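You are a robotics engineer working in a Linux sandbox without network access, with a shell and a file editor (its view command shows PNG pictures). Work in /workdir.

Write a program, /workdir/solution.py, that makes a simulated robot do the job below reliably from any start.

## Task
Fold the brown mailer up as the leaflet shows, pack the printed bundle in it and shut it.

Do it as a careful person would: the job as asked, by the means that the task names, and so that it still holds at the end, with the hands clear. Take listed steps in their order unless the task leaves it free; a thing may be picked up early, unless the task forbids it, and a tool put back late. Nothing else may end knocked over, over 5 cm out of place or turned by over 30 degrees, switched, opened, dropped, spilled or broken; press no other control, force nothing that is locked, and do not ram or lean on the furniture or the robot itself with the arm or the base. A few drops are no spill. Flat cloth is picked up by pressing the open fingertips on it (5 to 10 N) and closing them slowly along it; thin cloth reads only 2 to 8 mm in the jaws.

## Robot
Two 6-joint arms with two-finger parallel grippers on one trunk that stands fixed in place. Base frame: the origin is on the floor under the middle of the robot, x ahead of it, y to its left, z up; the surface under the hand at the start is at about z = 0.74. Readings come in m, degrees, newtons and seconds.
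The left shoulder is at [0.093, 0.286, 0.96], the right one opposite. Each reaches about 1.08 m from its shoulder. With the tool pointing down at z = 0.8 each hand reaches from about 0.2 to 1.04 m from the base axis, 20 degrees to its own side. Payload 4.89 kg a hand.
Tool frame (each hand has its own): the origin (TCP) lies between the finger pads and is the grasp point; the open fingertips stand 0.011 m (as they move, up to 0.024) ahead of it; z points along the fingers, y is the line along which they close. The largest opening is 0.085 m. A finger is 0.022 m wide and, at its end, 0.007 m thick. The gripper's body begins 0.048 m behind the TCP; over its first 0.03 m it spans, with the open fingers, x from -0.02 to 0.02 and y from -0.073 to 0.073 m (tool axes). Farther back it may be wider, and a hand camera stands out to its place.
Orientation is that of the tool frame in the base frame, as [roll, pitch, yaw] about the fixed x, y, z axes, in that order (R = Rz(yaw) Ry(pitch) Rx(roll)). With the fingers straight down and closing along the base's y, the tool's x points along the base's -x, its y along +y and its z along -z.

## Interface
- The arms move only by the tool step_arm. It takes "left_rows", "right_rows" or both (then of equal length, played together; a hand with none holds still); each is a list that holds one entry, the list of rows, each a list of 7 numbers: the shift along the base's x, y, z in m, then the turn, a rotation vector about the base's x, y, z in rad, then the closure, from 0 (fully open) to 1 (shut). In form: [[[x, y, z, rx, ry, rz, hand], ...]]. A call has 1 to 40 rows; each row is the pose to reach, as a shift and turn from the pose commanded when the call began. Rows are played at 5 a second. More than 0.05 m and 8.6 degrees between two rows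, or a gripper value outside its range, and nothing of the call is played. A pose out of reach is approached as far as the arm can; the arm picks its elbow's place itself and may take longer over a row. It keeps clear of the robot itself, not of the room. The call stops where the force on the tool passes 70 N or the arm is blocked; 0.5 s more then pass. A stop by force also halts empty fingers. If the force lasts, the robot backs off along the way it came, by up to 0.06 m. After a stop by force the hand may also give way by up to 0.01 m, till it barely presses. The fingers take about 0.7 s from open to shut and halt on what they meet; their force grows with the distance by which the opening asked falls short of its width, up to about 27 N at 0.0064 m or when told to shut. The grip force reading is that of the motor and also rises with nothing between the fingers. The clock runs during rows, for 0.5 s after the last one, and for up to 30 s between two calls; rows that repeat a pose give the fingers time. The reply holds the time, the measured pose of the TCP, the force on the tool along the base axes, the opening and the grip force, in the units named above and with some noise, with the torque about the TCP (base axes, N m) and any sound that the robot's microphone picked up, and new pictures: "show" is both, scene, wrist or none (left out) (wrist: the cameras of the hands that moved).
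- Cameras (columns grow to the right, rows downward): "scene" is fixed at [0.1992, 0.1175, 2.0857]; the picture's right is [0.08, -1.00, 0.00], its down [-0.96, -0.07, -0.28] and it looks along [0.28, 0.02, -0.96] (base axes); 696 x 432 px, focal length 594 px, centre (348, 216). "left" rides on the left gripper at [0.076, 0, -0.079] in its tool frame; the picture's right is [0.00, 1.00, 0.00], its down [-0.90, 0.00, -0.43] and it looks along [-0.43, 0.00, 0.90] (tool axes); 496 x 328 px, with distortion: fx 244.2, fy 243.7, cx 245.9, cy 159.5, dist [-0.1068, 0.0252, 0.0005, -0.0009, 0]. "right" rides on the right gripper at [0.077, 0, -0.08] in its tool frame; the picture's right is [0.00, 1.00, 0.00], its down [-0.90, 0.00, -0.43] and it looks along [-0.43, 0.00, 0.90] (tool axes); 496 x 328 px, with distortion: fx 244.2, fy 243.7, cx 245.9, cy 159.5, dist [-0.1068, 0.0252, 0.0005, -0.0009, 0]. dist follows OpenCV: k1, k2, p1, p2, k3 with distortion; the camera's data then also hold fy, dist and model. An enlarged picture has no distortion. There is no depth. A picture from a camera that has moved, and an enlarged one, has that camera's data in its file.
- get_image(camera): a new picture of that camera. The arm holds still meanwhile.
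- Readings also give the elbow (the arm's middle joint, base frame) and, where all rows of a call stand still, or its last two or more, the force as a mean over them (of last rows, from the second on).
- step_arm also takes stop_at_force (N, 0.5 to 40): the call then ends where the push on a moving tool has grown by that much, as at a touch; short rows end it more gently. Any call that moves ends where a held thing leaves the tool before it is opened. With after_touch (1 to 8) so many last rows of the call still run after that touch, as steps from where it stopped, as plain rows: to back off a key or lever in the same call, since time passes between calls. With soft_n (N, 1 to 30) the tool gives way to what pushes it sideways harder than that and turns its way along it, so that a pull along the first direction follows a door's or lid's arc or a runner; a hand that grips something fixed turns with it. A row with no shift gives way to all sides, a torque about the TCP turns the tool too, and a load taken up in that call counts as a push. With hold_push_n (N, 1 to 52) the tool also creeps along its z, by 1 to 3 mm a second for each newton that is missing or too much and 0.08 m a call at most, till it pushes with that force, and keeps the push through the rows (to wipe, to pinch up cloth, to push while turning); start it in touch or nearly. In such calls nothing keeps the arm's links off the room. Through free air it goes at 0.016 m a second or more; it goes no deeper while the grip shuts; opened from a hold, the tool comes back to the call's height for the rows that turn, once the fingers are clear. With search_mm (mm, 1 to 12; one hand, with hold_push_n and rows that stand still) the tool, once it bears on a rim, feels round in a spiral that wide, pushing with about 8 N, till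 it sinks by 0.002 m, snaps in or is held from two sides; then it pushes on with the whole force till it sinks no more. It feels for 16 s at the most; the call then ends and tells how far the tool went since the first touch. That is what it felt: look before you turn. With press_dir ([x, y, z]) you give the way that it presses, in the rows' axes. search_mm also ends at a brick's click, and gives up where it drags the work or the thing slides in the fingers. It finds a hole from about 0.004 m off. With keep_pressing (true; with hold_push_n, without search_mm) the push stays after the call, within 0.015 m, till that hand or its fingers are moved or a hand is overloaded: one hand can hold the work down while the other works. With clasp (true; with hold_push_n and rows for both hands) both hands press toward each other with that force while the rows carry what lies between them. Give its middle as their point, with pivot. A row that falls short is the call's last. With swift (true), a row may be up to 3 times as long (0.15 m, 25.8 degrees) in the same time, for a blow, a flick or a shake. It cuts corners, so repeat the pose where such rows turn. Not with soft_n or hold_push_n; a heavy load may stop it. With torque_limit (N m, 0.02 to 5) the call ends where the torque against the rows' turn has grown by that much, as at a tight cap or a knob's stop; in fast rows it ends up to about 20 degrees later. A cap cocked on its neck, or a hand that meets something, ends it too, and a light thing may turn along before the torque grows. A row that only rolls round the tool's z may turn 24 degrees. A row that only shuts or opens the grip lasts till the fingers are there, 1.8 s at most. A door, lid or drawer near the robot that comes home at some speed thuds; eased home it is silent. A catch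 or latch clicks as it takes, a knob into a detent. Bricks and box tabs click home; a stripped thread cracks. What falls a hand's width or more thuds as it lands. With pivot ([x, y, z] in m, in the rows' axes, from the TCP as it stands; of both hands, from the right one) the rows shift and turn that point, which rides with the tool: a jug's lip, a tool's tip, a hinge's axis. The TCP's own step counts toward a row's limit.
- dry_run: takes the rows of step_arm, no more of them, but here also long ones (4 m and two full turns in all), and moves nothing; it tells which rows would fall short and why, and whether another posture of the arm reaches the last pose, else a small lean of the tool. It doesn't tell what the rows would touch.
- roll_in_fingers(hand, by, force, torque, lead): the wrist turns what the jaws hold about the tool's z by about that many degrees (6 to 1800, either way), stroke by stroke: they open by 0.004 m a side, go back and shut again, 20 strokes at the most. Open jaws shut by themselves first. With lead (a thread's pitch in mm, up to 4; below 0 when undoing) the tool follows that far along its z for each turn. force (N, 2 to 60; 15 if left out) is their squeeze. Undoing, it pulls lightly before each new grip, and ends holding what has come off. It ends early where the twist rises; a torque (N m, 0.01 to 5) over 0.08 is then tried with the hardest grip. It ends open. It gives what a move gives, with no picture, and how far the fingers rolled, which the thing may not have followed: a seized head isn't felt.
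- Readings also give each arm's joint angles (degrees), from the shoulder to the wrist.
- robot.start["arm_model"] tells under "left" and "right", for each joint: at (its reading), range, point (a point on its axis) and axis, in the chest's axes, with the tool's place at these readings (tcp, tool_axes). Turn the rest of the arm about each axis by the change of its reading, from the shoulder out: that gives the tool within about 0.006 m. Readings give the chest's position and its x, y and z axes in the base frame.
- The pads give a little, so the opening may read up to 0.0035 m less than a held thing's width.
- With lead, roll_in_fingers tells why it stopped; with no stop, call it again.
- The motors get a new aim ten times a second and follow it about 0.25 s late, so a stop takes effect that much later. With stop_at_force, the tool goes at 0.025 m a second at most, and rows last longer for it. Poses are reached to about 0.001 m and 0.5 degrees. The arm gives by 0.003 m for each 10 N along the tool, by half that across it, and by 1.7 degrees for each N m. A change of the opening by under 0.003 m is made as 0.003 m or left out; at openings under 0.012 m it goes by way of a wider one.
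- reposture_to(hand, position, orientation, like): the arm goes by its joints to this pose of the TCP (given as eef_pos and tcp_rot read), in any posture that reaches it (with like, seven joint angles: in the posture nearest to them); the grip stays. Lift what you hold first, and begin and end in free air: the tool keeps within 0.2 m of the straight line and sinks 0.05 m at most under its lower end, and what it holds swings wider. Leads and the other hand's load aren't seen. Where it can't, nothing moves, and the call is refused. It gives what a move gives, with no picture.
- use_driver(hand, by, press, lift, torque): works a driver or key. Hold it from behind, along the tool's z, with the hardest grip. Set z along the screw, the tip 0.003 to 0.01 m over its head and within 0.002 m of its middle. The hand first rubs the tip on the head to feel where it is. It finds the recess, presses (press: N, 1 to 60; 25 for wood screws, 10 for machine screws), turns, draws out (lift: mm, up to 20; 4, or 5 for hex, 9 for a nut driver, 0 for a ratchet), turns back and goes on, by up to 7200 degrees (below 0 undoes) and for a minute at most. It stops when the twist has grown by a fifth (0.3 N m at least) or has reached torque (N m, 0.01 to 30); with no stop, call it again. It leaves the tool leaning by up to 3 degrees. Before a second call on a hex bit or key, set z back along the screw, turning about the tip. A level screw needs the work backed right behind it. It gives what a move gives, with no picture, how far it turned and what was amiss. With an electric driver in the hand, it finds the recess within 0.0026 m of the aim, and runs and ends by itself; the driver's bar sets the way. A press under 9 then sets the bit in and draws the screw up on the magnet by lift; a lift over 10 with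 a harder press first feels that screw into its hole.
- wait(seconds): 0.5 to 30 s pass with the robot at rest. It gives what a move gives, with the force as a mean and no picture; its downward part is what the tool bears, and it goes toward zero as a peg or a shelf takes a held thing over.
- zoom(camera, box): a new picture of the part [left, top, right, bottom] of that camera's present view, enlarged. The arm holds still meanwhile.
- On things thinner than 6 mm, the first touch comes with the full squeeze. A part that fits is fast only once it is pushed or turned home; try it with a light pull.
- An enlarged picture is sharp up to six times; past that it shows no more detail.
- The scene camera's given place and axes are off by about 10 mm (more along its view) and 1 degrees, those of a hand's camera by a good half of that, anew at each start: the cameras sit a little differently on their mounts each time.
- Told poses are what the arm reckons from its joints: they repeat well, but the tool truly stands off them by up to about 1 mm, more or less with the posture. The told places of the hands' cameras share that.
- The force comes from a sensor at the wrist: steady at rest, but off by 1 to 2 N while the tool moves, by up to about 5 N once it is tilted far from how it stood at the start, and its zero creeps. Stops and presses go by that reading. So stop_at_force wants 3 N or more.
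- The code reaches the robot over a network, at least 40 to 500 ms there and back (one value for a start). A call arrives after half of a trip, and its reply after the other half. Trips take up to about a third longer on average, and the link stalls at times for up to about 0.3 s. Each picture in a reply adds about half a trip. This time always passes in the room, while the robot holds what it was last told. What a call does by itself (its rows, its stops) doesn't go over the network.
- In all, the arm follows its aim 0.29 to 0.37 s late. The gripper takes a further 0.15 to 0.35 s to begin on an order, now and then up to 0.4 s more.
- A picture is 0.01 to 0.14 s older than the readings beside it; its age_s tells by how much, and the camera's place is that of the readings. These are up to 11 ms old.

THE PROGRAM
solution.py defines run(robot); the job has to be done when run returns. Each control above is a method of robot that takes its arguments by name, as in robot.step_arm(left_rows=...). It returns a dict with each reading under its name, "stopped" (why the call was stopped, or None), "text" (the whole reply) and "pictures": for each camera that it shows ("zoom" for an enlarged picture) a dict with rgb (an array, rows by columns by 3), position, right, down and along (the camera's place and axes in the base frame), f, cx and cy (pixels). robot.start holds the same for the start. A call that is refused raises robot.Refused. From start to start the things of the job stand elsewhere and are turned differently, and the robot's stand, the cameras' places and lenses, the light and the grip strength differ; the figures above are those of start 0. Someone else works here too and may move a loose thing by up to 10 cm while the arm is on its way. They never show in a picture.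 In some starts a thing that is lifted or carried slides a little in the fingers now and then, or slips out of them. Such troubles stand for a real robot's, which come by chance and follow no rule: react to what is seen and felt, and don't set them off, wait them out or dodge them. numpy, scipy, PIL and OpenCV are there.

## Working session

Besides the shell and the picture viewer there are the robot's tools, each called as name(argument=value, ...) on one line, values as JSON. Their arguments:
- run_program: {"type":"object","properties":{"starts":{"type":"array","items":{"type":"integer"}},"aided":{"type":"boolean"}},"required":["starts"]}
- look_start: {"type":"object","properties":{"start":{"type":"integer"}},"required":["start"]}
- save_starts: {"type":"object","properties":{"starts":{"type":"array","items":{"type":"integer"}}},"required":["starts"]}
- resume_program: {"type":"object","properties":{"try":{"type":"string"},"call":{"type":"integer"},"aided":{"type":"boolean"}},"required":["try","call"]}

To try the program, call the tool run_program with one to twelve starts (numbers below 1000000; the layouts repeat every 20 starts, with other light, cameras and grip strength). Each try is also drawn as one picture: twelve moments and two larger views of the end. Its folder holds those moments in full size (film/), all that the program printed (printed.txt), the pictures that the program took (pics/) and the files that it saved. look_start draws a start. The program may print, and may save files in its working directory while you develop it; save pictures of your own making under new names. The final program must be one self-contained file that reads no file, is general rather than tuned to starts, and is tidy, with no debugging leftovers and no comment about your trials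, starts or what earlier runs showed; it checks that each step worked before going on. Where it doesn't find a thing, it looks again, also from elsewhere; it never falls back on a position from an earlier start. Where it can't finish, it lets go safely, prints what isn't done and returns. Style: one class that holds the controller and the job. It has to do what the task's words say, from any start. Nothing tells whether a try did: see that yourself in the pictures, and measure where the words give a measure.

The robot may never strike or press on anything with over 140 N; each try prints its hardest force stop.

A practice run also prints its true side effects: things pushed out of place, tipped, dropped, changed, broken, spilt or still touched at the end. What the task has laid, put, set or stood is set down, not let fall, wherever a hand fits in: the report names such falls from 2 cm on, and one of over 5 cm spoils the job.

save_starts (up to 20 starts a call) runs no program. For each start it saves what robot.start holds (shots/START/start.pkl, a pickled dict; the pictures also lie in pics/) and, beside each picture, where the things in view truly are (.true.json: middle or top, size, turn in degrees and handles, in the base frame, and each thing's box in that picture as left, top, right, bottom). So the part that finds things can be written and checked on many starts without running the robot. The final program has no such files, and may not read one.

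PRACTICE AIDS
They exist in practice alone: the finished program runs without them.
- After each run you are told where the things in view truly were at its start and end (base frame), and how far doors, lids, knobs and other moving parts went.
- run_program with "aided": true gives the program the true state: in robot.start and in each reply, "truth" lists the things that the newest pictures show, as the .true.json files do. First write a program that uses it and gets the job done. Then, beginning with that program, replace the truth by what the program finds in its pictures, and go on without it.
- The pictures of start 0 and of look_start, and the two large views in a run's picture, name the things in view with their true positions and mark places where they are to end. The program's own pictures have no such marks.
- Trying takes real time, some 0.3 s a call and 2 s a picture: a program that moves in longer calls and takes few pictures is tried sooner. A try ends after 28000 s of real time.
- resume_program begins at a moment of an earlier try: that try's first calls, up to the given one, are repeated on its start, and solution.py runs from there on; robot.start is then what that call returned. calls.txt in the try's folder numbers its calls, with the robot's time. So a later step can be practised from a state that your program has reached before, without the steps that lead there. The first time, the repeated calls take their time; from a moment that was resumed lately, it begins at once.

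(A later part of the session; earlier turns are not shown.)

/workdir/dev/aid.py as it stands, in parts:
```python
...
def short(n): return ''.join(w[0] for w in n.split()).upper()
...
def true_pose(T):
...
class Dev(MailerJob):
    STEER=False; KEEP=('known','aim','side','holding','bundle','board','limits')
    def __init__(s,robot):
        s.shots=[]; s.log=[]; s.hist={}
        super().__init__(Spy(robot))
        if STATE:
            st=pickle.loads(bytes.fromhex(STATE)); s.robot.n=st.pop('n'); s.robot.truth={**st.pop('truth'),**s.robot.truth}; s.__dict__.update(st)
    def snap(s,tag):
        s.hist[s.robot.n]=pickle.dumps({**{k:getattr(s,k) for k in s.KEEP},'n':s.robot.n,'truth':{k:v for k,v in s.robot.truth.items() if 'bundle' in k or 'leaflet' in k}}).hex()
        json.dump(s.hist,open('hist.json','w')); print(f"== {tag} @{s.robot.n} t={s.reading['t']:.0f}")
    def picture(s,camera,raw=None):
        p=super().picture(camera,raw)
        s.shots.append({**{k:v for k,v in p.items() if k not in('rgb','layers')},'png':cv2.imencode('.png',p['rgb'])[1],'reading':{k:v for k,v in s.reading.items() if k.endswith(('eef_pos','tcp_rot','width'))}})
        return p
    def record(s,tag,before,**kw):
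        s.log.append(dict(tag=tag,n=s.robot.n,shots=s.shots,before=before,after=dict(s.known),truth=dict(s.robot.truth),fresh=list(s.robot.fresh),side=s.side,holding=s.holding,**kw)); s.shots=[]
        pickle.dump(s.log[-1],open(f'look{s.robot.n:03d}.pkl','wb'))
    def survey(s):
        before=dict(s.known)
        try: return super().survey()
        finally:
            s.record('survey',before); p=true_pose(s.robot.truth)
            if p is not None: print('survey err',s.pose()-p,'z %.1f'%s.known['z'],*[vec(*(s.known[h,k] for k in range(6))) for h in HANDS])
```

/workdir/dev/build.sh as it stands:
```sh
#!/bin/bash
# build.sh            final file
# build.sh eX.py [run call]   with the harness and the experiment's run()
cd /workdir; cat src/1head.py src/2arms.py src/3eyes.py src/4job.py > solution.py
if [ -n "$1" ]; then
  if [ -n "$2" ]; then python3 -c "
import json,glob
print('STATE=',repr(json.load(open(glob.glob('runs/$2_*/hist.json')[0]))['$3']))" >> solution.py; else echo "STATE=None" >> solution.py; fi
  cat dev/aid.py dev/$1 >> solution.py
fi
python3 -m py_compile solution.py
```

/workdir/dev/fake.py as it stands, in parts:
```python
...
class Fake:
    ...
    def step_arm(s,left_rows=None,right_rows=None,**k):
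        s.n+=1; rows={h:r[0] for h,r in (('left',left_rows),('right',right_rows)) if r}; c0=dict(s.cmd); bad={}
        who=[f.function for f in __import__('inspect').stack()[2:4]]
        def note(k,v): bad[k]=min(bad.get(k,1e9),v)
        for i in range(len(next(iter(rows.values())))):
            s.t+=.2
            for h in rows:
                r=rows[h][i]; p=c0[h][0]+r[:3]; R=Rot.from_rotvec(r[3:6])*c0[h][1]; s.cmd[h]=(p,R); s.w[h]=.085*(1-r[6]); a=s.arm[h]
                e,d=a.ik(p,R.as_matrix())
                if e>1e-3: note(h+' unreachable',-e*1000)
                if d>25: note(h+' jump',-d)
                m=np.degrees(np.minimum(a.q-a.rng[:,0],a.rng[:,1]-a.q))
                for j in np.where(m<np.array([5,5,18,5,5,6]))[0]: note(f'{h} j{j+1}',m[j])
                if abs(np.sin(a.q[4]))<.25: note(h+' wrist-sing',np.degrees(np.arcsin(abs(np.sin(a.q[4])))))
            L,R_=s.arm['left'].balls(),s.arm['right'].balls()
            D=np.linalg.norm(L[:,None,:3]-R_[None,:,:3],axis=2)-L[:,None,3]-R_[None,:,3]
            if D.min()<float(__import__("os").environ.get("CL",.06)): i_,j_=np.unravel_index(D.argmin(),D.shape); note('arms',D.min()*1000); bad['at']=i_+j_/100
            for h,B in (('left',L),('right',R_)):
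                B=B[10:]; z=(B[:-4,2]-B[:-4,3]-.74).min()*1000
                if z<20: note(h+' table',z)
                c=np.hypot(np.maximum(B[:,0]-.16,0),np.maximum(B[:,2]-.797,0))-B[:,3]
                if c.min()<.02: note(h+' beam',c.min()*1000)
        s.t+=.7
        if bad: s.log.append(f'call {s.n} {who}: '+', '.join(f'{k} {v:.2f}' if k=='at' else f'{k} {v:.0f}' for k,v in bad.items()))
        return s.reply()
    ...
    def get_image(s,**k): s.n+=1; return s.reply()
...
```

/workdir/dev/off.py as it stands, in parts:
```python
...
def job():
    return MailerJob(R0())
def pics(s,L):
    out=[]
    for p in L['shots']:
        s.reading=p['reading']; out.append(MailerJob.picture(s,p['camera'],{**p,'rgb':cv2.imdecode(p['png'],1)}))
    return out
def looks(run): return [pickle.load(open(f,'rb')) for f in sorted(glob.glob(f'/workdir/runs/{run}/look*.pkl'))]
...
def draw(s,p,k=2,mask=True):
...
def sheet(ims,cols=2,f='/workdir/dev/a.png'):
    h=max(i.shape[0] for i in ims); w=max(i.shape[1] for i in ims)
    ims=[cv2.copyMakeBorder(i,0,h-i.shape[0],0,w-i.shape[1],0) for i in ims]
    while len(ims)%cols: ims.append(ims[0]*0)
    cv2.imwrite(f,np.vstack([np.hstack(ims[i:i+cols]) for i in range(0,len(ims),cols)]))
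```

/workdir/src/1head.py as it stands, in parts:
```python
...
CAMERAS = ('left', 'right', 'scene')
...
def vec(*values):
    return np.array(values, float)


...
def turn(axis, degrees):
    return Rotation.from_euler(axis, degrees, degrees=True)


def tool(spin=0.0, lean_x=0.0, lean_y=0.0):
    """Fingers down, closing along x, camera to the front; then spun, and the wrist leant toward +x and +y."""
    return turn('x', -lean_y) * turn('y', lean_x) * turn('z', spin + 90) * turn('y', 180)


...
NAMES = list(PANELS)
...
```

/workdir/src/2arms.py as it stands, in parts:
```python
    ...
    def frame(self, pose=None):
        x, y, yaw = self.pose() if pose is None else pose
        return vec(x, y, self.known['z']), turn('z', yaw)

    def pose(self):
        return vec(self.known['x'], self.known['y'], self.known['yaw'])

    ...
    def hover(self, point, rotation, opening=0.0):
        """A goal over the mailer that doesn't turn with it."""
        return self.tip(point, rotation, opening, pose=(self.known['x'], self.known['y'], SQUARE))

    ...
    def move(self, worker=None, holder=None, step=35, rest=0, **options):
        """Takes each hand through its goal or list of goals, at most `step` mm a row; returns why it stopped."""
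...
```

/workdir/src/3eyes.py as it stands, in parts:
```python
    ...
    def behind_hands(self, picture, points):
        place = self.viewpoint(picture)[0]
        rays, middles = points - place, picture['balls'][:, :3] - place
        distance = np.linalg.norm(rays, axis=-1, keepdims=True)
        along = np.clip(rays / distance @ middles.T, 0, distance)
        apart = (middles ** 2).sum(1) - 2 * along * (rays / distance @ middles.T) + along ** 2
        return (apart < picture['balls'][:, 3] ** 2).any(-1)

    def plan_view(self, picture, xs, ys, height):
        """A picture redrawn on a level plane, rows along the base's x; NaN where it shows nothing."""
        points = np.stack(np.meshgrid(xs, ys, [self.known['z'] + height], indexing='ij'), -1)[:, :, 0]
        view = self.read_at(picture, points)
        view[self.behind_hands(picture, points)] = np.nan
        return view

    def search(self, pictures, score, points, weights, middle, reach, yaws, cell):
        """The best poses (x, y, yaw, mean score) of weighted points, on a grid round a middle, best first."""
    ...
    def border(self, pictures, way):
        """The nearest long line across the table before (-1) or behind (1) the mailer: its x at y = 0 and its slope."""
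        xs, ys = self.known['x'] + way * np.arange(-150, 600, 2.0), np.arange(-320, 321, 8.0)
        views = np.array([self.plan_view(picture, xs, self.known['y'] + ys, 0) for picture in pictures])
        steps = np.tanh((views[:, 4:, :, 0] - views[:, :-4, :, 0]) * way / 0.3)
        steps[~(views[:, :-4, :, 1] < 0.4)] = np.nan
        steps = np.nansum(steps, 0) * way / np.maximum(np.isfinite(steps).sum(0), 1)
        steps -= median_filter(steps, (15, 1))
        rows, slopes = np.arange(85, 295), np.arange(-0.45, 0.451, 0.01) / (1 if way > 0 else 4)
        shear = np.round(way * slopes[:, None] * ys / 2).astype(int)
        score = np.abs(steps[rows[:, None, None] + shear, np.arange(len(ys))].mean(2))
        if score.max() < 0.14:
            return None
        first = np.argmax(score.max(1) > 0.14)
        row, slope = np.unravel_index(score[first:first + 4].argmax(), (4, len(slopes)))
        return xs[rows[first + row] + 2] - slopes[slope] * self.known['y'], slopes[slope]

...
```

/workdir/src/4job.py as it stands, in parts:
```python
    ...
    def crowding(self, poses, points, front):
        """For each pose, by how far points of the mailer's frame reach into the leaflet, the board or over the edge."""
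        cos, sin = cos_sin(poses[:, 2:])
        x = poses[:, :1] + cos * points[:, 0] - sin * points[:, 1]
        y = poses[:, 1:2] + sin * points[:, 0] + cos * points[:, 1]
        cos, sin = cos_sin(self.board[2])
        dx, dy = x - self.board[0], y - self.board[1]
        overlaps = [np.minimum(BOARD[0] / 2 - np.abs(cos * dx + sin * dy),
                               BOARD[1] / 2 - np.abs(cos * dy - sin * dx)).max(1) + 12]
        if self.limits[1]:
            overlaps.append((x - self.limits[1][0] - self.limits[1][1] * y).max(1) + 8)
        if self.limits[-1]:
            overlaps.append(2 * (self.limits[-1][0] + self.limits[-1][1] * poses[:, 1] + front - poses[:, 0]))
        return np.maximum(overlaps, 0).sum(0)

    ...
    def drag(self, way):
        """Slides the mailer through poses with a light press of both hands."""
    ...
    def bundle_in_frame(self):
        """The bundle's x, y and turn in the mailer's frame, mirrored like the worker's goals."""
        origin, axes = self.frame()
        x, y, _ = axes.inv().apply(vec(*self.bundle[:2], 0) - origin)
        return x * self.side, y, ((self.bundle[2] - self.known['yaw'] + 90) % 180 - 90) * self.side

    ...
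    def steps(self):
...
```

```bash
cd /workdir && cat dev/st.py
```

```text
def cs(a): a=np.radians(a); return np.cos(a),np.sin(a)
class Job(Lib):
    def hold(s,h,p,R,newtons,w=0):
        s.go(**{h:s.press(p,R,w,-8)}); s.go(**{h:s.press(p,R,w,newtons/3)},step=4)
    def pry(s,h,f,E,push,lift,holder=None):
        "walk two fingertips under the edge at E; returns the edge's distance and the table's height"
        s.go(**{h:f(E+9,5,0,6)},step=15)
        s.go(**{h:f(E+9,-1.5,0,6)},step=3); z=s.tip(h)[2]
        z0=z+.1
        s.go(**{h:[f(E+9,z0+.6,0,6),f(E+6,z0,0,6),f(E+3-push/3,z0,0,6)]},step=3)
        a,b=f(E+9,z0,0,6)[0],f(E+8,z0,0,6)[0]
        E=E+9-(s.meas(s.H(h))[0]-a)@(b-a)-3; s.st(f'edge {E:.1f} z {z:.1f}',h[0])
        i=push/3
        s.go(**{h:f(E+3-i,z0,0,6)},**(holder or {}))
        s.go(**{h:f(E+3-i,z0+lift/2,0,6,lift)},rest=1); s.st('A up')
        s.go(**{h:[f(E-i+.8,z0+lift/2,0,0,lift),f(E+3-i,z0+lift/2,0,-6,lift),f(E+3-i,z0+1,0,-6,0),f(E-i,z0+1.5)]}); s.st('both',h[0])
        return E,z0
    def front(s,top=150,dwell=15):
        L=tool(-90,0,35); f=s.lifter(0,51.3)
        s.go(left=s.press((0,8),L,0,-15),right=f(62,60,0,6))
        s.hold('left',(0,8),L,30)
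        E,z0=s.pry('right',f,53.1,10,6,dict(left=s.press((0,2),L,0,10)))
        def edge(a,h,l,i=4): c,n=cs(a); lc,ls=cs(l); return f((E-i)*c-h*ls,z0+(E-i)*n-h*lc,l)
        def face(a,l,r=41): c,n=cs(a); return f(r*c+1.5*n,1.5+r*n-1.5*c,l)
        s.go(right=[edge(*k) for k in ((14,6,8),(22,6,15),(32,8,15),(45,10,15),(60,12,15))],step=6); s.st('60','r')
        s.go(right=[face(a,10) for a in np.linspace(75,top,8)],left=s.press((0,4),L,0,10),step=8); s.wait(dwell); s.st('top')
        s.go(right=[face(a,10) for a in np.linspace(top,65,6)]+[f(40,80)],left=s.press((0,6),L,0,8),step=15); s.st('off','')
        s.go(left=s.press((0,8),L,0,-80))
    def crack(s,a=85):
        def pinch(g,a,w,r=16,X=50,dz=0):
            gc,gs=cs(g); c,n=cs(a+g); return s.P((X,51.3-102.6*gc-r*c,1.5+102.6*gs+r*n+dz),Rx(90-a-g)*tool(90,15),w)
        H=tool(-90,-20,35); hp=(-45,70)
        s.go(right=[pinch(0,a,30,90)],left=s.press(hp,H,0,-70))
        s.go(right=pinch(0,a,30)); s.hold('left',hp,H,28)
        s.go(right=pinch(0,a,0),rest=2); s.st('pinched','r')
        s.go(right=[pinch(g,a-g*.2,0) for g in np.linspace(0,78,8)[1:]],step=12,turn=6); s.st('cracked','r')
        s.go(right=[pinch(g,a-g*.2,0) for g in (65,52,38)],step=12,turn=6)
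        s.go(left=[s.press(hp,H,0,-10),s.P((-110,130,170),tool(-120,-15,30),0)])
        s.go(right=[pinch(g,a-g*.2,0) for g in (28,19,9,0)]+[pinch(0,a,0,dz=-2)],step=12,turn=6,left=s.P((-60,190,230),tool(-145,0,20),0)); s.st('down','r')
        s.go(left=[s.P((0,270,200),tool(-163,0,15),0),s.P((70,265,110),tool(-163,0,20),0),s.under(20,22),s.under(28,25)])
        s.go(right=[pinch(0,a,30),pinch(0,a,30),pinch(0,a,30)]); s.go(right=pinch(0,a,30,90)); s.st('free','l')
    def under(s,a,l,r=177,X=70):
        c,n=cs(a); return s.touch((X,51.3+r*c+1.5*n,1.5+r*n-1.5*c),tool(-163,0,l),(0,-1,0))
    def back(s,top=149,dwell=15):
        H=tool(-90,55); hp=(150,-10)
        s.go(right=[s.P((130,-50,120),tool(0,20),0),s.P((160,-10,90),tool(-90,40),0),s.press(hp,H,0,-30)])
        s.hold('right',hp,H,34)
        s.go(left=[s.under(a,l) for a,l in ((40,27),(55,30),(70,32))],step=20); s.st('70','l')
        s.go(left=[s.under(80,32,150),s.under(85,30,100),s.under(85,30,41)],step=20); s.st('85','l')
        lean=lambda a:np.clip(115-a,10,55)
        s.go(left=[s.under(a,lean(a),41) for a in np.linspace(95,top,6)],step=8); s.st('top'); s.wait(dwell); s.st('top','l')
        s.go(left=[s.under(a,lean(a),41) for a in np.linspace(top,72,6)]+[s.P((70,110,40),tool(-163,0,40),0)],step=12); s.st('off','')
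        s.go(left=[s.P((70,150,230),tool(-163,0,20),0),s.P((-60,120,260),tool(-90),0),s.P((-120,0,200),tool(0,-20),0)],right=[s.press(hp,H,0,-70),s.P((190,-10,130),tool(0,10),0)])
    def ear(s,back,top=165,dwell=10):
        k=-1 if back else 1
        def at(e,r=30,gap=0,z=22):
            c,n=cs(e); u=V(c,k*n,0); d=V(-n,k*c,0)
            R=tool(90,np.interp(e,(60,160),(28,5)),-np.interp(e,(60,160),(20,30))) if back else tool()
            ax=-R.apply([0,0,1]); up=ax/ax[2]*(46-z); up[2]=0
            t=np.clip(up@d/4,0,1)
            sup=abs(R.apply([1,0,0])@d)*11+abs(R.apply([0,1,0])@d)*7
            return s.P(V(123.9,-51.3*k,z)+u*r-d*(1.5+sup+gap)-up*t,R,0)
        s.go(right=[at(-20,32,6,110)] if not back else [s.P((215,30,90),tool(90,20,-10),0),s.P((205,75,45),tool(90,28,-20),0)]); s.go(right=at(-20,32,6))
        s.go(right=[at(e) for e in np.linspace(0,90,7)],step=10); s.st('90','r')
        s.go(right=[at(e) for e in np.linspace(105,top,5)],step=10); s.wait(dwell); s.st('top','r')
        s.go(right=[at(e) for e in np.linspace(top,75,6)]+[at(75,30,8),at(75,30,8,100)],step=15); s.st('off','')
    def floor_hold(s,n=28,x=-10):
        H=tool(0,-22); s.go(left=s.press((x,0),H,0,-90)); s.hold('left',(x,0),H,n)
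    def floor_free(s,x=-10):
        s.go(left=[s.press((x,0),tool(0,-22),0,-90),s.P((-170,-10,130),tool(0,-10),0)])
    def side_up(s):
        f=s.lifter(90,183.6,flip=True)
        s.go(right=[s.P((230,-10,110),tool(0),60),f(62,70,0,6)])
        E,z0=s.pry('right',f,52.4,8,6)
        def edge(a,h,l,i=3.5): c,n=cs(a); lc,ls=cs(l); return f((E-i)*c-h*ls,z0+(E-i)*n-h*lc,l)
        s.go(right=[edge(*k) for k in ((14,6,8),(22,6,15),(32,8,22),(45,12,32),(52,20,45))],step=6); s.st('52','r')
        def arc(a,r,l): c,n=cs(a); return f(r*c-56.4,1.5+r*n,l)
        s.go(right=[arc(*k) for k in ((14,76,50),(25,72,50),(45,70,48),(70,70,45))],step=8); s.st('70','r')
        s.go(right=[arc(50,70,48),arc(25,72,50),arc(15,120,45),arc(30,160,20)],step=15); s.st('off','')
    def side_roll(s):
        def arc(a,r,l): c,n=cs(a); return s.touch((127.2+r*c,0,1.5+r*n),tool(0,l),(-1,0,0))
        s.go(right=[arc(28,160,15),arc(14,125,30),arc(22,85,35)])
        s.go(right=[arc(40,85,33),arc(60,85,28),arc(80,85,20)],step=12,show='wrist'); s.st('80','r')
        def roll(p,sl,w=None):
            c,n=cs(p); hc,hn=cs(p/2); x=127.2-6.7*hn-sl*n-1.5*-c; z=54.6+6.7*hc+sl*c+1.5*n
            if p<90: x+=7
            w=128.9-x if w is None else w
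            return s.P((x+w/2,0,z),tool(),w)
        s.go(right=[roll(*k) for k in ((20,30,20),(45,33,35),(70,35,50),(95,35,50),(115,35,42),(130,35),(145,35))],step=8); s.st('145','r')
        s.seat()
    def seat(s):
        def inner(x,z,w,l): return s.P((x,0,z),tool(0,l),w,off=(0,-w/2*np.sign(tool().apply([0,1,0])[0]),0))
        s.go(right=[inner(*k) for k in ((100,20,32,-2),(108,16,24,-4))],step=5); s.st('165','r')
        s.go(right=[inner(*k) for k in ((115,15,18,-6),(119,14,15,-6),(124,14,15,-6))],step=3,rest=1); s.st('in','r')
        s.go(right=inner(124,5,15,-6),step=3,rest=1); s.st('down','r')
        s.go(right=[inner(115,5,20,-4),inner(108,8,32,0)],step=8); s.st('open','r')
        s.go(right=[inner(108,70,32,0),s.P((123.9,0,70),tool(),0)],rest=2); s.st('up','r')
        s.go(right=s.P((123.9,0,48),tool(),0),step=5,rest=2); s.st('press','r')
        s.go(right=s.P((123.9,0,90),tool(),0)); s.st('off','r')
    def nudge(s):
        R=tool(0,15)
        s.go(right=[s.P((90,-90,130),R,0),s.P((90,-85,42),R,0)])
        s.go(right=s.P((90,-60,42),R,0),step=6,rest=1); s.st('front','r')
        s.go(right=[s.P((90,-85,42),R,0),s.P((130,-85,130),R,0),s.P((200,0,230),R,0),s.P((170,125,230),R,0),s.P((80,125,180),R,0)])
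        s.go(right=s.P((80,52,180),R,0),step=10,rest=1); s.st('back','r')
        s.go(right=[s.P((80,110,180),R,0),s.P((170,110,230),R,0),s.P((220,0,200),R,0)]); s.st('off','')
    def pack(s,roll=10,yb=-2):
        b=s.truth['printed bundle']; c=s.R.inv().apply(V(*b['centre'])*1000-s.o); yaw=s.R.as_euler('xyz',degrees=True)[2]
        G=tool((b['yaw']-yaw+90+5)%180-5)
        s.go(right=[s.P((200,-10,170),tool(45),70),s.P((c[0],c[1],120),G,70),s.P((c[0],c[1],60),G,70)],show='wrist')
        s.go(right=s.P((c[0],c[1],26),G,70),step=12); s.go(right=s.P((c[0],c[1],26),G,40)); s.go(right=(*s.cmd['right'][:2],0),rest=2); s.st('grip','r')
        w=s.r['right_width']*1000
        def at(p,R): return (s.P(p,R,w)[0],s.R*R,0)
        s.go(right=at((c[0],c[1],130),G),step=15); s.st('lifted','r')
        R=tool(90,0,-roll); z=3+20*cs(roll)[0]+22*cs(roll)[1]
        s.go(right=[at((160,-30,130),tool(90)),at((0,-20,120),R),at((0,yb,85),R)],step=20,show='wrist'); s.st('over','r')
        s.go(right=at((0,yb,z+5),R),step=8); s.go(right=at((0,yb,z-1),R),step=3,rest=1); s.st('down','r')
        p,Q,_=s.cmd['right']; s.go(right=(p,Q,w+8),rest=3); s.st('open','r')
        s.go(right=[s.P((0,yb-8,70),R,w+8),s.P((0,yb-30,130),R,w+8)],step=12,show='wrist'); s.st('out','r')
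        print(s.R.inv().apply(V(*s.truth['printed bundle']['centre'])*1000-s.o),s.truth['printed bundle']['yaw'])
    def pack_hold(s,n=28,x=0):
        H=tool(0,-22,-25); s.go(left=[s.P((-150,-50,150),H,0),s.press((x,-15),H,0,-90)]); s.go(left=s.press((x,-15),H,0,-52)); s.go(left=s.press((x,-15),H,0,-43+n/3),step=4)
    def pack_free(s,x=0):
        H=tool(0,-22,-25); s.go(left=[s.press((x,-25),H,0,-100),s.P((-200,-70,170),tool(0,-15),0)])
    def wing(s,tops=(150,),dwell=3):
        def at(e,r=31,gap=0,u=42):
            c,n=cs(e); d=V(-n,-c,0)
            return s.touch(V(116.1,52,54.6+u)+V(c,-n,0)*r-d*(1.5+gap),tool(0,45,np.interp(e,(0,140),(12,-12))),d)
        s.go(right=[s.P((230,0,150),tool(0,30),0),s.P((200,90,130),tool(0,45,12),0),at(0,31,12)],show='wrist')
        s.go(right=[at(e) for e in np.linspace(0,45,4)],step=8)
        s.go(right=[at(e) for e in np.linspace(60,90,3)],step=8)
        for top in tops:
            s.go(right=[at(e) for e in np.linspace(105,top,4)],step=8); s.wait(dwell); s.st('top','r')
            s.go(right=[at(e) for e in np.linspace(top,65,6)],step=12); s.st('off','')
        s.go(right=[at(65,31,30),s.P((230,-20,170),tool(0,25),0)])
    def tuck(s,a1=60,top=150,X=50):
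        def pinch(a,w,r=14): c,n=cs(a); return s.P((X,52-r*n,154.3+r*c),tool(90,0,-a),w)
        s.go(right=[s.P((150,0,240),tool(60),30),pinch(0,30,70)],show='wrist'); s.go(right=pinch(0,30),step=15); s.go(right=pinch(0,0),rest=2); s.st('pinch','r')
        s.go(right=[pinch(a,0) for a in np.linspace(0,a1/2,4)],turn=6)
        s.go(right=[pinch(a,0) for a in np.linspace(a1/2,a1,4)],turn=6); s.st('bent','r')
        s.go(right=[pinch(a,0) for a in np.linspace(a1,a1/2,4)])
        s.go(right=pinch(a1/2,30),rest=2); s.go(right=pinch(a1/2,30,75)); s.st('free','r')
        a0=s.truth['brown mailer tuck flap'.replace('brown mailer ','')]['now']
        def edge(a,up=0): c,n=cs(a); return s.P((X,52-46.4*n,154.3+46.4*c+1.5*n+up),tool(0,15),0,off=(0,0,0))
        s.go(right=[edge(a0,40),edge(a0,6)])
        s.go(right=[edge(a) for a in np.linspace(a0,60,4)],step=5)
        s.go(right=[edge(a) for a in np.linspace(70,90,3)],step=6); s.st('90','r')
        def face(a,r=40): c,n=cs(a); return s.touch((X,52-r*n+1.5*c,154.3+r*c+1.5*n),tool(0,15,-np.interp(a,(90,150),(0,25))),(0,-c,-n))
        s.go(right=[face(a) for a in np.linspace(105,top,5)],step=6); s.wait(3); s.st('top','r')
        s.go(right=[face(a) for a in np.linspace(top,60,7)]+[s.P((X,0,220),tool(0,15),0)],step=12); s.st('off','')
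    def shut(s,XA=-40,XB=12):
        A=tool(0,-35); B=tool(0,35,-12)
        def top(b,d=0): c,n=cs(b); return s.touch((XA,52-99.7*c,54.6+99.7*n+1.5-d),A,(0,0,-1))
        def on(b,a,r=33,gap=0):
            c,n=cs(b); dc,dn=cs(b-a); N=V(0,dn,dc)
            return s.touch(V(XB,52-99.7*c-r*dc,54.6+99.7*n+r*dn)+N*(1.5+gap),B,(0,1,-.3))
        s.go(left=[s.P((-170,0,210),tool(0,-25),0),top(90,-25)],right=s.P((90,-110,130),B,0))
        s.go(left=top(90,2),step=5); s.st('top','l')
        for b,d in ((84,3),(78,3),(70,3),(62,2),(54,2),(46,1),(38,1)): s.go(left=top(b,d),step=6)
        s.st('38','l'); s.go(right=on(38,80,33,15),show='wrist')
        s.go(right=[on(38,90),on(38,101),on(38,112)],step=5); s.st('in')
        for b,r in ((32,33),(27,32),(21,27)):
            s.go(left=top(b,1),right=on(b,112,r),step=5); s.st(str(b))
            if s.force('left')[2]>27: return
        s.go(right=[on(21,100,27,12),s.P((60,-90,110),B,0)],step=8); s.st('free','l')
        for b,d in ((14,1),(7,1),(0,0),(0,4)):
            s.go(left=top(b,d),step=6,rest=1); s.st(str(b),'l')
            if s.force('left')[2]>35: break
        s.go(left=top(0,-80),show='both'); s.wait(5); s.st('end','')
```

```bash
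cd /workdir && python3 - <<'E'
import re
p='src/3eyes.py'; t=open(p).read()
t=t.replace("""        row, slope = np.unravel_index(score[first:first + 4].argmax(), (4, len(slopes)))
""","""        row, slope = np.unravel_index(score[first:first + 20].argmax(), (20, len(slopes)))
""")
open(p,'w').write(t)
E
cat > dev/t.py <<'E'
from off import *
for r in ('044_start12','044_start19','044_start0'):
    L=looks(r)[0]; s=job(); P=pics(s,L); s.known=dict(L['after'])
    T=L['truth']; lf=[v for k,v in T.items() if 'leaflet' in k]
    t=time.time(); print(r,s.pose(),[np.round(s.border(P,w),2) for w in (-1,1)],time.time()-t); print([(np.array(l['centre'])*1000,l.get('yaw'),l.get('size')) for l in lf])
E
cd dev && python3 t.py
```

```text
044_start12 [ 364.5  148.4 -118.3] [array([225.6,  -0. ]), array([702.1,  -0.2])] 0.4320080280303955
[(array([736., 259., 873.]), -77.0, [0.42, 0.193, 0.265])]
044_start19 [ 337.   202.5 -106.8] [array([253.9,   0. ]), array([669.1,  -0. ])] 0.3396012783050537
[(array([758., 137., 873.]), -88.0, [0.42, 0.193, 0.265])]
044_start0 [ 491.8  187.  -111.7] [array([326.8,   0. ]), array([742.5,   0.2])] 0.3617579936981201
[(array([879., 208., 873.]), -102.0, [0.42, 0.193, 0.265])]
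```

```bash
cd /workdir && python3 - <<'E'
p='src/3eyes.py'; t=open(p).read()
t=t.replace("""        view[self.behind_hands(picture, points)] = np.nan
""","""        view[self.behind_hands(picture, points)] = np.nan
        if self.limits.get(1):
            view[points[..., 0] > self.limits[1][0] + self.limits[1][1] * points[..., 1]] = np.nan
""")
open(p,'w').write(t)
E
sed -i 's/\.max(1) + 8)/.max(1) + 14)/' src/4job.py
cat > dev/dry.py <<'E'
"kinematic dry check of the new program: dry.py x,y ..."
import sys,io,contextlib
from off import *
import fake
class Dry(MailerJob):
    def look(s,ranges=None,anywhere=False):
        for n,(lo,hi) in (ranges or {}).items():
            s.cnt[n]=s.cnt.get(n,0)+1
            if hi==124: s.known[n]=(70 if s.cnt.setdefault('f'+n,0)==0 and AGAIN else 88); s.cnt['f'+n]=1
            elif hi==60: s.known[n]=45 if n=='back wall' else 28
            elif hi==104: s.known[n]=80
            elif hi==100 or hi==94: s.known[n]=90
        return 0
    def push(s,h): return 18
    def look_at_bundle(s,hs): s.bundle=(*s.bundle[:3],hs[-1],1)
    def survey(s):
        s.cnt={}; s.known.update(x=XY[0],y=XY[1],yaw=-90); s.bundle=s.board=(*BUN,46,1); s.limits={1:None,-1:None}
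        for (x, y, z), spin, lean in (((150, 130, 300), 0, 0), ((140, -30, 280), 0, 0), ((160, 50, 260), -55, 0),((190, 50, 190), 75, 28), ((190, -20, 170), 0, 15)):
            s.move(s.hover((x, y, z), tool(spin, lean)), s.hover((-x, y, z), tool(-spin, -lean)), rest=1)
    def make_room(s,*a): s.drag(np.array([s.pose()]))
AGAIN=os.environ.get('AGAIN'); BUN=eval(os.environ.get('BUN','(480,-200,20)'))
for xy in sys.argv[1:]:
    XY=eval(xy); f=fake.Fake(); s=Dry(f); print('==',xy)
    for n,st in s.steps():
        k=len(f.log); t=f.t; st()
        if f.log[k:]: print(' ',n,*[l.split("]:")[0].split()[1]+l.split(",")[1].split("]")[0]+l.split(']:')[1] for l in f.log[k:]],sep='\n     ')
    print(f.n,'calls',round(f.t),'s')
E
cd dev && sed -i 's/stack()\[2:4\]/stack()[2:5:1][0:1]+__import__("inspect").stack()[3:4]/' fake.py && CL=.055 python3 dry.py 470,200
```

```text
== 470,200
 
     front
     23 'push_front_wall' arms 12, at 28.27
     25 'push_front_wall' arms 12, at 28.27
 
     back
     43 'push_back_wall' arms 51, at 28.34
     46 'push_back_wall' arms 51, at 28.34
 
     right ears
     66 'push_ear' arms 22, at 28.30
     68 'push_ear' arms 22, at 28.30
 
     left ears
     76 'push_ear' left j3 11
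     78 'push_ear' left j3 11
     81 'push_ear' left j3 15
     82 'push_ear' left j3 16, arms 22, at 28.30
     84 'push_ear' arms 22, at 28.30
 
     straighten
     86 'straighten_walls' left j3 15
     87 'straighten_walls' left j3 16
     88 'straighten_walls' left j3 15
 
     left side
     106 'roll_side' arms 31, at 28.30
     107 'roll_side' arms 27, at 28.30
     108 'roll_side' arms 27, at 28.30
     109 'roll_side' arms 35, at 28.30
     110 'roll_side' arms 32, at 28.30
     111 'roll_side' arms 44, at 28.30
     112 'roll_side' arms 48, at 28.30
 
     right side
     132 'roll_side' arms 31, at 28.30
     133 'roll_side' arms 27, at 28.30
     134 'roll_side' arms 27, at 28.30
     135 'roll_side' arms 35, at 28.30
     136 'roll_side' arms 32, at 28.30
     137 'roll_side' arms 44, at 28.30
     138 'roll_side' arms 48, at 28.30
 
     right wing
     162 'hold' left j3 14
     163 'hold' left j3 11
     164 'hold' left j3 10
 
     tuck
     173 'push_flap' arms 42, at 28.30
     177 'push_flap' arms 51, at 28.30
     179 'push_flap' arms 51, at 28.30
     181 'release' left j3 11
 
     shut
     185 'shut_lid' arms 50, at 33.33
     186 'shut_lid' arms 44, at 33.33
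     187 'shut_lid' arms 43, at 33.33
     188 'shut_lid' arms 41, at 33.33
     189 'shut_lid' arms 38, at 33.33
     190 'shut_lid' arms 39, at 33.33
195 calls 508 s
```

```bash
cd /workdir && cat >> dev/aid.py <<'E'
    def look(s,ranges=None,anywhere=False):
        before=dict(s.known); s.robot.fresh={}; s.shots=[]; start=s.pose(); lost=''
        try: r=super().look(ranges,anywhere)
        except RuntimeError as e:
            if not s.STEER: raise
            lost='LOST '; s.known=dict(before)
        finally: s.record('look',before,ranges=ranges or {},anywhere=anywhere)
        T=s.robot.fresh; p=true_pose(T); out=''
        if p is not None:
            e=s.pose()-p; e[2]=(e[2]+180)%360-180; e[:2]=turn('z',-p[2]).apply([*e[:2],0])[:2]; bad=lost or np.abs(e*(1,1,2)).max()>3
            if bad or np.abs(e*(1,1,2)).max()>1.5: out+=f'{lost}pose err {e}{"!!"*bool(bad)} '
            if bad and s.STEER: s.known.update(x=p[0],y=p[1],yaw=p[2])
        for n in NAMES[1:]:
            if n in T:
                d=s.known[n]-T[n]['now']; bad=abs(d)>5 and (n in (ranges or {}) or abs(d)>12)
                if n in (ranges or {}) or bad: out+=f"{short(n)} {s.known[n]:.0f}/{T[n]['now']:.0f}{'!!'*bad} "
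                if bad and s.STEER: s.known[n]=T[n]['now']
        if not T: out+=' '.join(f'{short(n)} {s.known[n]:.0f}' for n in ranges or {})
        mv=np.linalg.norm((s.pose()-start)*(1,1,2))
        if mv>6: out+=f' moved {mv:.0f} -> {s.pose()}'
        if out: print(f' @{s.robot.n}',out)
        return mv
    def look_at_bundle(s,heights):
        before=dict(s.known); s.robot.fresh={}; s.shots=[]; b0=s.bundle
        super().look_at_bundle(heights); s.record('bundle',before,heights=heights,b0=b0,b1=s.bundle)
        b=s.robot.fresh.get('printed bundle')
        if b:
            c=vec(*b['centre'])*1000; e=vec(*s.frame()[1].inv().apply([*(s.bundle[:2]-c[:2]),0])[:2],(s.bundle[2]-b['yaw']+90)%180-90,s.bundle[3]-c[2]+720); bad=np.abs(e[:3]).max()>4
            print(f' @{s.robot.n} bundle',vec(*s.bundle_in_frame()),'err',e,'%.2f'%s.bundle[4],'!!'*int(bad))
            if bad and s.STEER: s.bundle=(c[0],c[1],b['yaw'],c[2]-720,1)
        else: print(f' @{s.robot.n} bundle',vec(*s.bundle_in_frame()),s.bundle[3],'%.2f'%s.bundle[4])
    def fold(s,name,push,*a,**k):
        def p(top,dwell): print(f' {short(name)} to {top:.0f}+{dwell}s'); return push(top,dwell)
        return super().fold(name,p,*a,**k)
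E
cat > dev/e1.py <<'E'
def run(robot):
    s=Dev(robot); s.STEER=True; s.at=getattr(s,'at',0)
    try:
        for k,(n,st) in list(enumerate(s.steps()))[s.at:]:
            st(); s.at=k+1; s.snap(n)
    except Exception as e:
        print('FAIL',s.robot.n,repr(e)[:200],[f.name for f in traceback.extract_tb(e.__traceback__)][2:]); [robot.get_image(camera=c) for c in CAMERAS]
E
sed -i "s/KEEP=('known'/at=0; KEEP=('at','known'/" dev/aid.py && dev/build.sh e1.py
```

```text
(no output)
```

run_program(starts=[4,0,12], aided=true)

```text
start 4: the program ran to its end; ended at 90 s after 59 calls; force stops 0; side effects: pk box is still touched; picture: runs/045_start4/film.png
truly, at the start (base frame, m): brown mailer middle [0.452, 0.171, 0.741], turned -97.0 degrees; printed bundle middle [0.529, -0.143, 0.766], turned -156.0 degrees; brown mailer inside top [0.456, 0.17, 0.743], turned -97.0 degrees; bundle board middle [0.529, -0.143, 0.743], turned 114.0 degrees; brown mailer right lid wing middle [0.589, 0.017, 0.741], turned to 0.0 degrees (shut 90.0, open 0.0); brown mailer right back ear middle [0.51, 0.016, 0.741], turned to 0.0 degrees (shut 90.0, open 0.0); brown mailer right inner wall middle [0.425, -0.04, 0.741], turned to 0.0 degrees (shut 90.0, open 0.0); brown mailer right wall top middle [0.429, -0.012, 0.741], turned to 0.0 degrees (shut 90.0, open 0.0); brown mailer right outer wall middle [0.433, 0.018, 0.741], turned to -0.0 degrees (shut 90.0, open 0.0); brown mailer left back ear middle [0.547, 0.306, 0.741], turned to 0.0 degrees (shut 90.0, open 0.0); brown mailer left lid wing middle [0.623, 0.285, 0.741], turned to 0.0 degrees (shut 90.0, open 0.0); brown mailer left outer wall middle [0.472, 0.324, 0.741], turned to -0.0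 degrees (shut 90.0, open 0.0); brown mailer left wall top middle [0.476, 0.353, 0.741], turned to 0.0 degrees (shut 90.0, open 0.0); brown mailer left inner wall middle [0.479, 0.382, 0.741], turned to 0.0 degrees (shut 90.0, open 0.0); brown mailer right front ear middle [0.358, 0.036, 0.741], turned to -0.0 degrees (shut 90.0, open 0.0); mailer leaflet middle [0.826, 0.299, 0.873], turned -84.0 degrees
truly, at the end (base frame, m): brown mailer middle [0.444, 0.203, 0.741], turned -90.0 degrees; printed bundle middle [0.529, -0.143, 0.766], turned -156.0 degrees; brown mailer inside top [0.448, 0.203, 0.743], turned -90.0 degrees; brown mailer front wall middle [0.39, 0.203, 0.768], turned to 85.6 degrees (shut 90.0, open 0.0); brown mailer back wall middle [0.522, 0.202, 0.742], turned to 0.0 degrees (shut 90.0, open 0.0); brown mailer lid middle [0.598, 0.201, 0.742], turned to 0.0 degrees (shut 90.0, open 0.0); brown mailer right outer wall middle [0.443, 0.049, 0.742], turned to 0.0 degrees (shut 90.0, open 0.0); brown mailer left outer wall middle [0.445, 0.357, 0.742], turned to 0.0 degrees (shut 90.0, open 0.0); brown mailer right front ear middle [0.386, 0.057, 0.766], turned to -8.8 degrees (shut 90.0, open 0.0); brown mailer right back ear middle [0.519, 0.056, 0.742], turned to 0.0 degrees (shut 90.0, open 0.0); brown mailer left front ear middle [0.388, 0.349, 0.766], turned to -8.8 degrees (shut 90.0, open 0.0); brown mailer left back ear middle [0.522, 0.348, 0.742], turned to 0.0 degrees (shut 90.0, open 0.0); brown mailer right wall top middle [0.443, 0.019, 0.742], turned to 0.0 degrees (shut 90.0, open 0.0); brown mailer left wall top middle [0.445, 0.386, 0.742], turned to 0.0 degrees (shut 90.0, open 0.0); brown mailer right inner wall middle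 [0.442, -0.01, 0.742], turned to -0.0 degrees (shut 90.0, open 0.0); brown mailer right lid wing middle [0.598, 0.066, 0.742], turned to 0.0 degrees (shut 90.0, open 0.0)
truly, parts that move: brown mailer right lid wing turns from 90 (shut) to 0 (open) degrees: 0 at the start, 0 to 0 on the way, 0 at the end; brown mailer right back ear turns from 90 (shut) to 0 (open) degrees: 0 at the start, 0 to 0 on the way, 0 at the end; brown mailer right inner wall turns from 90 (shut) to 0 (open) degrees: 0 at the start, 0 to 0 on the way, -0 at the end; brown mailer right wall top turns from 90 (shut) to 0 (open) degrees: 0 at the start, 0 to 0 on the way, 0 at the end; brown mailer right outer wall turns from 90 (shut) to 0 (open) degrees: -0 at the start, -0 to -0 on the way, 0 at the end; brown mailer left back ear turns from 90 (shut) to 0 (open) degrees: 0 at the start, 0 to 0 on the way, 0 at the end; brown mailer left lid wing turns from 90 (shut) to 0 (open) degrees: 0 at the start, 0 to 0.1 on the way, 0.1 at the end; brown mailer left outer wall turns from 90 (shut) to 0 (open) degrees: -0 at the start, -0 to -0 on the way, 0 at the end
survey err [ 0.7  0.2 -0. ] z 740.0 [-2.   1.9  1.3  0.2 -0.4  0.1] [ 5.1  1.4  3.9  0.6  0.4 -0.2]
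== survey @15 t=18
== room @35 t=46
 FW to 156+10s
FAIL 56 TypeError("can't multiply sequence by non-int of type 'numpy.bool'") ['fold', 'fold', 'look']

start 0: the program ran to its end; ended at 131 s after 68 calls; force stops 0; side effects: pk box is still touched; picture: runs/045_start0/film.png
truly, at the start (base frame, m): brown mailer middle [0.491, 0.186, 0.741], turned -111.0 degrees; printed bundle middle [0.544, -0.158, 0.766], turned 76.0 degrees; brown mailer inside top [0.495, 0.185, 0.743], turned -111.0 degrees; bundle board middle [0.544, -0.158, 0.743], turned -14.0 degrees; brown mailer right lid wing middle [0.586, 0.004, 0.741], turned to 0.0 degrees (shut 90.0, open 0.0); brown mailer right back ear middle [0.509, 0.022, 0.741], turned to 0.0 degrees (shut 90.0, open 0.0); brown mailer right inner wall middle [0.413, -0.012, 0.741], turned to 0.0 degrees (shut 90.0, open 0.0); brown mailer right wall top middle [0.424, 0.015, 0.741], turned to 0.0 degrees (shut 90.0, open 0.0); brown mailer right outer wall middle [0.435, 0.043, 0.741], turned to -0.0 degrees (shut 90.0, open 0.0); brown mailer left front ear middle [0.473, 0.35, 0.741], turned to -0.0 degrees (shut 90.0, open 0.0); brown mailer left wall top middle [0.558, 0.357, 0.741], turned to 0.0 degrees (shut 90.0, open 0.0); brown mailer left inner wall middle [0.569, 0.384, 0.741], turned to 0.0 degrees (shut 90.0, open 0.0); brown mailer left outer wall middle [0.547, 0.33, 0.741], turned to -0.0 degrees (shut 90.0, open 0.0); brown mailer left back ear middle [0.616, 0.294, 0.741], turned to 0.0 degrees (shut 90.0, open 0.0); brown mailer lid middle [0.635, 0.13, 0.741], turned to -0.0 degrees (shut 90.0, open 0.0); brown mailer right front ear middle [0.366, 0.078, 0.741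], turned to -0.0 degrees (shut 90.0, open 0.0)
truly, at the end (base frame, m): brown mailer middle [0.478, 0.275, 0.741], turned -91.0 degrees; printed bundle middle [0.544, -0.158, 0.766], turned 76.0 degrees; brown mailer inside top [0.482, 0.275, 0.743], turned -91.0 degrees; brown mailer front wall middle [0.428, 0.275, 0.768], turned to 94.6 degrees (shut 90.0, open 0.0); brown mailer back wall middle [0.556, 0.274, 0.742], turned to 0.0 degrees (shut 90.0, open 0.0); brown mailer lid middle [0.632, 0.273, 0.742], turned to -0.0 degrees (shut 90.0, open 0.0); brown mailer left outer wall middle [0.479, 0.429, 0.742], turned to 0.0 degrees (shut 90.0, open 0.0); brown mailer right outer wall middle [0.476, 0.121, 0.742], turned to 0.0 degrees (shut 90.0, open 0.0); brown mailer left front ear middle [0.415, 0.416, 0.768], turned to -40.3 degrees (shut 90.0, open 0.0); brown mailer right front ear middle [0.412, 0.135, 0.768], turned to -40.3 degrees (shut 90.0, open 0.0); brown mailer left back ear middle [0.556, 0.42, 0.742], turned to 0.1 degrees (shut 90.0, open 0.0); brown mailer right back ear middle [0.553, 0.128, 0.742], turned to 0.1 degrees (shut 90.0, open 0.0); brown mailer left wall top middle [0.48, 0.459, 0.742], turned to 0.1 degrees (shut 90.0, open 0.0); brown mailer right wall top middle [0.476, 0.091, 0.742], turned to 0.1 degrees (shut 90.0, open 0.0); brown mailer right inner wall middle [0.475, 0.062, 0.742], turned to -0.0 degrees (shut 90.0, open 0.0); brown mailer right lid wing middle [0.631, 0.138, 0.742], turned to 0.0 degrees (shut 90.0, open 0.0)
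truly, parts that move: brown mailer right lid wing turns from 90 (shut) to 0 (open) degrees: 0 at the start, 0 to 0 on the way, 0 at the end; brown mailer right back ear turns from 90 (shut) to 0 (open) degrees: 0 at the start, 0 to 0.1 on the way, 0.1 at the end; brown mailer right inner wall turns from 90 (shut) to 0 (open) degrees: 0 at the start, 0 to 0 on the way, -0 at the end; brown mailer right wall top turns from 90 (shut) to 0 (open) degrees: 0 at the start, 0 to 0.1 on the way, 0.1 at the end; brown mailer right outer wall turns from 90 (shut) to 0 (open) degrees: -0 at the start, -0 to -0 on the way, 0 at the end; brown mailer left front ear turns from 90 (shut) to 0 (open) degrees: -0 at the start, -72 to -0 on the way, -40.3 at the end; brown mailer left wall top turns from 90 (shut) to 0 (open) degrees: 0 at the start, 0 to 0.1 on the way, 0.1 at the end; brown mailer left inner wall turns from 90 (shut) to 0 (open) degrees: 0 at the start, 0 to 0 on the way, 0 at the end
survey err [ 0.8  0.6 -0.2] z 740.0 [  2.8  -4.9 -15.6  -0.1   0.4   0.2] [-1.6  0.  -2.8  0.2 -0.4 -0.3]
== survey @15 t=20
 @25  moved 13 -> [473.9 266.9 -93.2]
== room @35 t=52
 FW to 156+10s
   *[53] stopped in row 4 (right hand): the held thing left the tool
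 @57 FW 90/84!!  moved 8 -> [478.  275.2 -90.6]
 FW to 166+10s
FAIL 65 TypeError("can't multiply sequence by non-int of type 'numpy.bool'") ['fold', 'fold', 'look']

start 12: the program ran to its end; ended at 100 s after 70 calls; force stops 0; side effects: pk box is still touched; picture: runs/045_start12/film.png
truly, at the start (base frame, m): brown mailer middle [0.365, 0.148, 0.741], turned -118.0 degrees; printed bundle middle [0.488, -0.154, 0.766], turned 165.0 degrees; brown mailer inside top [0.368, 0.147, 0.743], turned -118.0 degrees; bundle board middle [0.488, -0.154, 0.743], turned 75.0 degrees; brown mailer right lid wing middle [0.438, -0.044, 0.741], turned to 0.0 degrees (shut 90.0, open 0.0); brown mailer tuck flap middle [0.565, 0.041, 0.741], turned to -0.0 degrees (shut 90.0, open 0.0); brown mailer lid middle [0.501, 0.076, 0.741], turned to -0.0 degrees (shut 90.0, open 0.0); mailer leaflet middle [0.736, 0.259, 0.873], turned -77.0 degrees; brown mailer right back ear middle [0.363, -0.017, 0.741], turned to 0.0 degrees (shut 90.0, open 0.0); brown mailer back wall middle [0.434, 0.112, 0.741], turned to -0.0 degrees (shut 90.0, open 0.0); brown mailer left inner wall middle [0.465, 0.336, 0.741], turned to 0.0 degrees (shut 90.0, open 0.0); brown mailer left wall top middle [0.452, 0.311, 0.741], turned to 0.0 degrees (shut 90.0, open 0.0); brown mailer left back ear middle [0.501, 0.241, 0.741], turned to 0.0 degrees (shut 90.0, open 0.0); brown mailer left outer wall middle [0.438, 0.284, 0.741], turned to -0.0 degrees (shut 90.0, open 0.0); brown mailer left lid wing middle [0.566, 0.194, 0.741], turned to 0.0 degrees (shut 90.0, open 0.0); brown mailer right outer wall middle [0.292, 0.013, 0.741], turned to -0.0 degrees (shut 90.0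, open 0.0)
truly, at the end (base frame, m): brown mailer middle [0.359, 0.219, 0.741], turned -90.0 degrees; printed bundle middle [0.488, -0.154, 0.766], turned 165.0 degrees; brown mailer inside top [0.363, 0.219, 0.743], turned -90.0 degrees; brown mailer front wall middle [0.306, 0.22, 0.768], turned to 85.7 degrees (shut 90.0, open 0.0); brown mailer back wall middle [0.437, 0.219, 0.742], turned to 0.0 degrees (shut 90.0, open 0.0); brown mailer lid middle [0.514, 0.219, 0.742], turned to -0.0 degrees (shut 90.0, open 0.0); brown mailer right outer wall middle [0.358, 0.065, 0.742], turned to 0.0 degrees (shut 90.0, open 0.0); brown mailer left outer wall middle [0.36, 0.373, 0.742], turned to 0.0 degrees (shut 90.0, open 0.0); brown mailer right front ear middle [0.302, 0.074, 0.766], turned to -9.1 degrees (shut 90.0, open 0.0); brown mailer right back ear middle [0.435, 0.073, 0.742], turned to 0.1 degrees (shut 90.0, open 0.0); brown mailer left front ear middle [0.303, 0.366, 0.766], turned to -9.1 degrees (shut 90.0, open 0.0); brown mailer left back ear middle [0.437, 0.365, 0.742], turned to 0.0 degrees (shut 90.0, open 0.0); brown mailer right wall top middle [0.358, 0.036, 0.742], turned to 0.1 degrees (shut 90.0, open 0.0); brown mailer left wall top middle [0.36, 0.403, 0.742], turned to 0.1 degrees (shut 90.0, open 0.0); brown mailer right inner wall middle [0.358, 0.007, 0.742], turned to -0.0 degrees (shut 90.0, open 0.0); brown mailer right lid wing middle [0.514, 0.083, 0.742], turned to 0.0 degrees (shut 90.0, open 0.0)
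truly, parts that move: brown mailer right lid wing turns from 90 (shut) to 0 (open) degrees: 0 at the start, 0 to 0 on the way, 0 at the end; brown mailer tuck flap turns from 90 (shut) to 0 (open) degrees: -0 at the start, -0 to -0 on the way, -0 at the end; brown mailer lid turns from 90 (shut) to 0 (open) degrees: -0 at the start, -0 to -0 on the way, -0 at the end; brown mailer right back ear turns from 90 (shut) to 0 (open) degrees: 0 at the start, 0 to 0.1 on the way, 0.1 at the end; brown mailer back wall turns from 90 (shut) to 0 (open) degrees: -0 at the start, -0 to -0 on the way, 0 at the end; brown mailer left inner wall turns from 90 (shut) to 0 (open) degrees: 0 at the start, 0 to 0 on the way, -0 at the end; brown mailer left wall top turns from 90 (shut) to 0 (open) degrees: 0 at the start, 0 to 0.1 on the way, 0.1 at the end; brown mailer left back ear turns from 90 (shut) to 0 (open) degrees: 0 at the start, 0 to 0 on the way, 0 at the end
survey err [-0.6  0.  -0.2] z 740.0 [ 1.9 -1.  -1.8 -0.1 -0.3 -0. ] [-2.9 -4.6 -0.2 -0.1  0.1 -0.5]
== survey @15 t=17
 @25  moved 13 -> [354.3 212.4 -94.8]
== room @45 t=55
 FW to 156+10s
   *[63] stopped in row 5 (right hand): the held thing left the tool
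FAIL 67 TypeError("can't multiply sequence by non-int of type 'numpy.bool'") ['fold', 'fold', 'look']
```

```bash
cd /workdir && sed -i "s/{'!!'\*bad}/{'!!'*int(bad)}/" dev/aid.py && cat > dev/t.py <<'E'
from off import *
L=[l for l in looks('045_start0') if l['n']==57][0]; s=job(); P=pics(s,L); s.known=dict(L['after'])
T=L['truth']; print({short(n):(round(s.known[n]),T[n]['now']) for n in NAMES[1:] if n in T}, s.pose()-true_pose(T), true_pose(T))
sheet([draw(s,p) for p in P],1)
E
cd dev && python3 t.py
```

```text
{'FW': (90, 84.3), 'BW': (0, 0.0), 'L': (0, -0.0), 'TF': (0, -0.0), 'LFE': (0, -3.0), 'LBE': (0, 0.1), 'LOW': (0, 0.0), 'LWT': (0, 0.1), 'LIW': (0, 0.0), 'LLW': (0, 0.0), 'RFE': (0, -3.0), 'RBE': (0, 0.1), 'ROW': (0, 0.0), 'RWT': (0, 0.1), 'RIW': (0, -0.0), 'RLW': (0, 0.0)} [ 0.2  0.4 -0.2] [477.8 274.8 -90.5]
```

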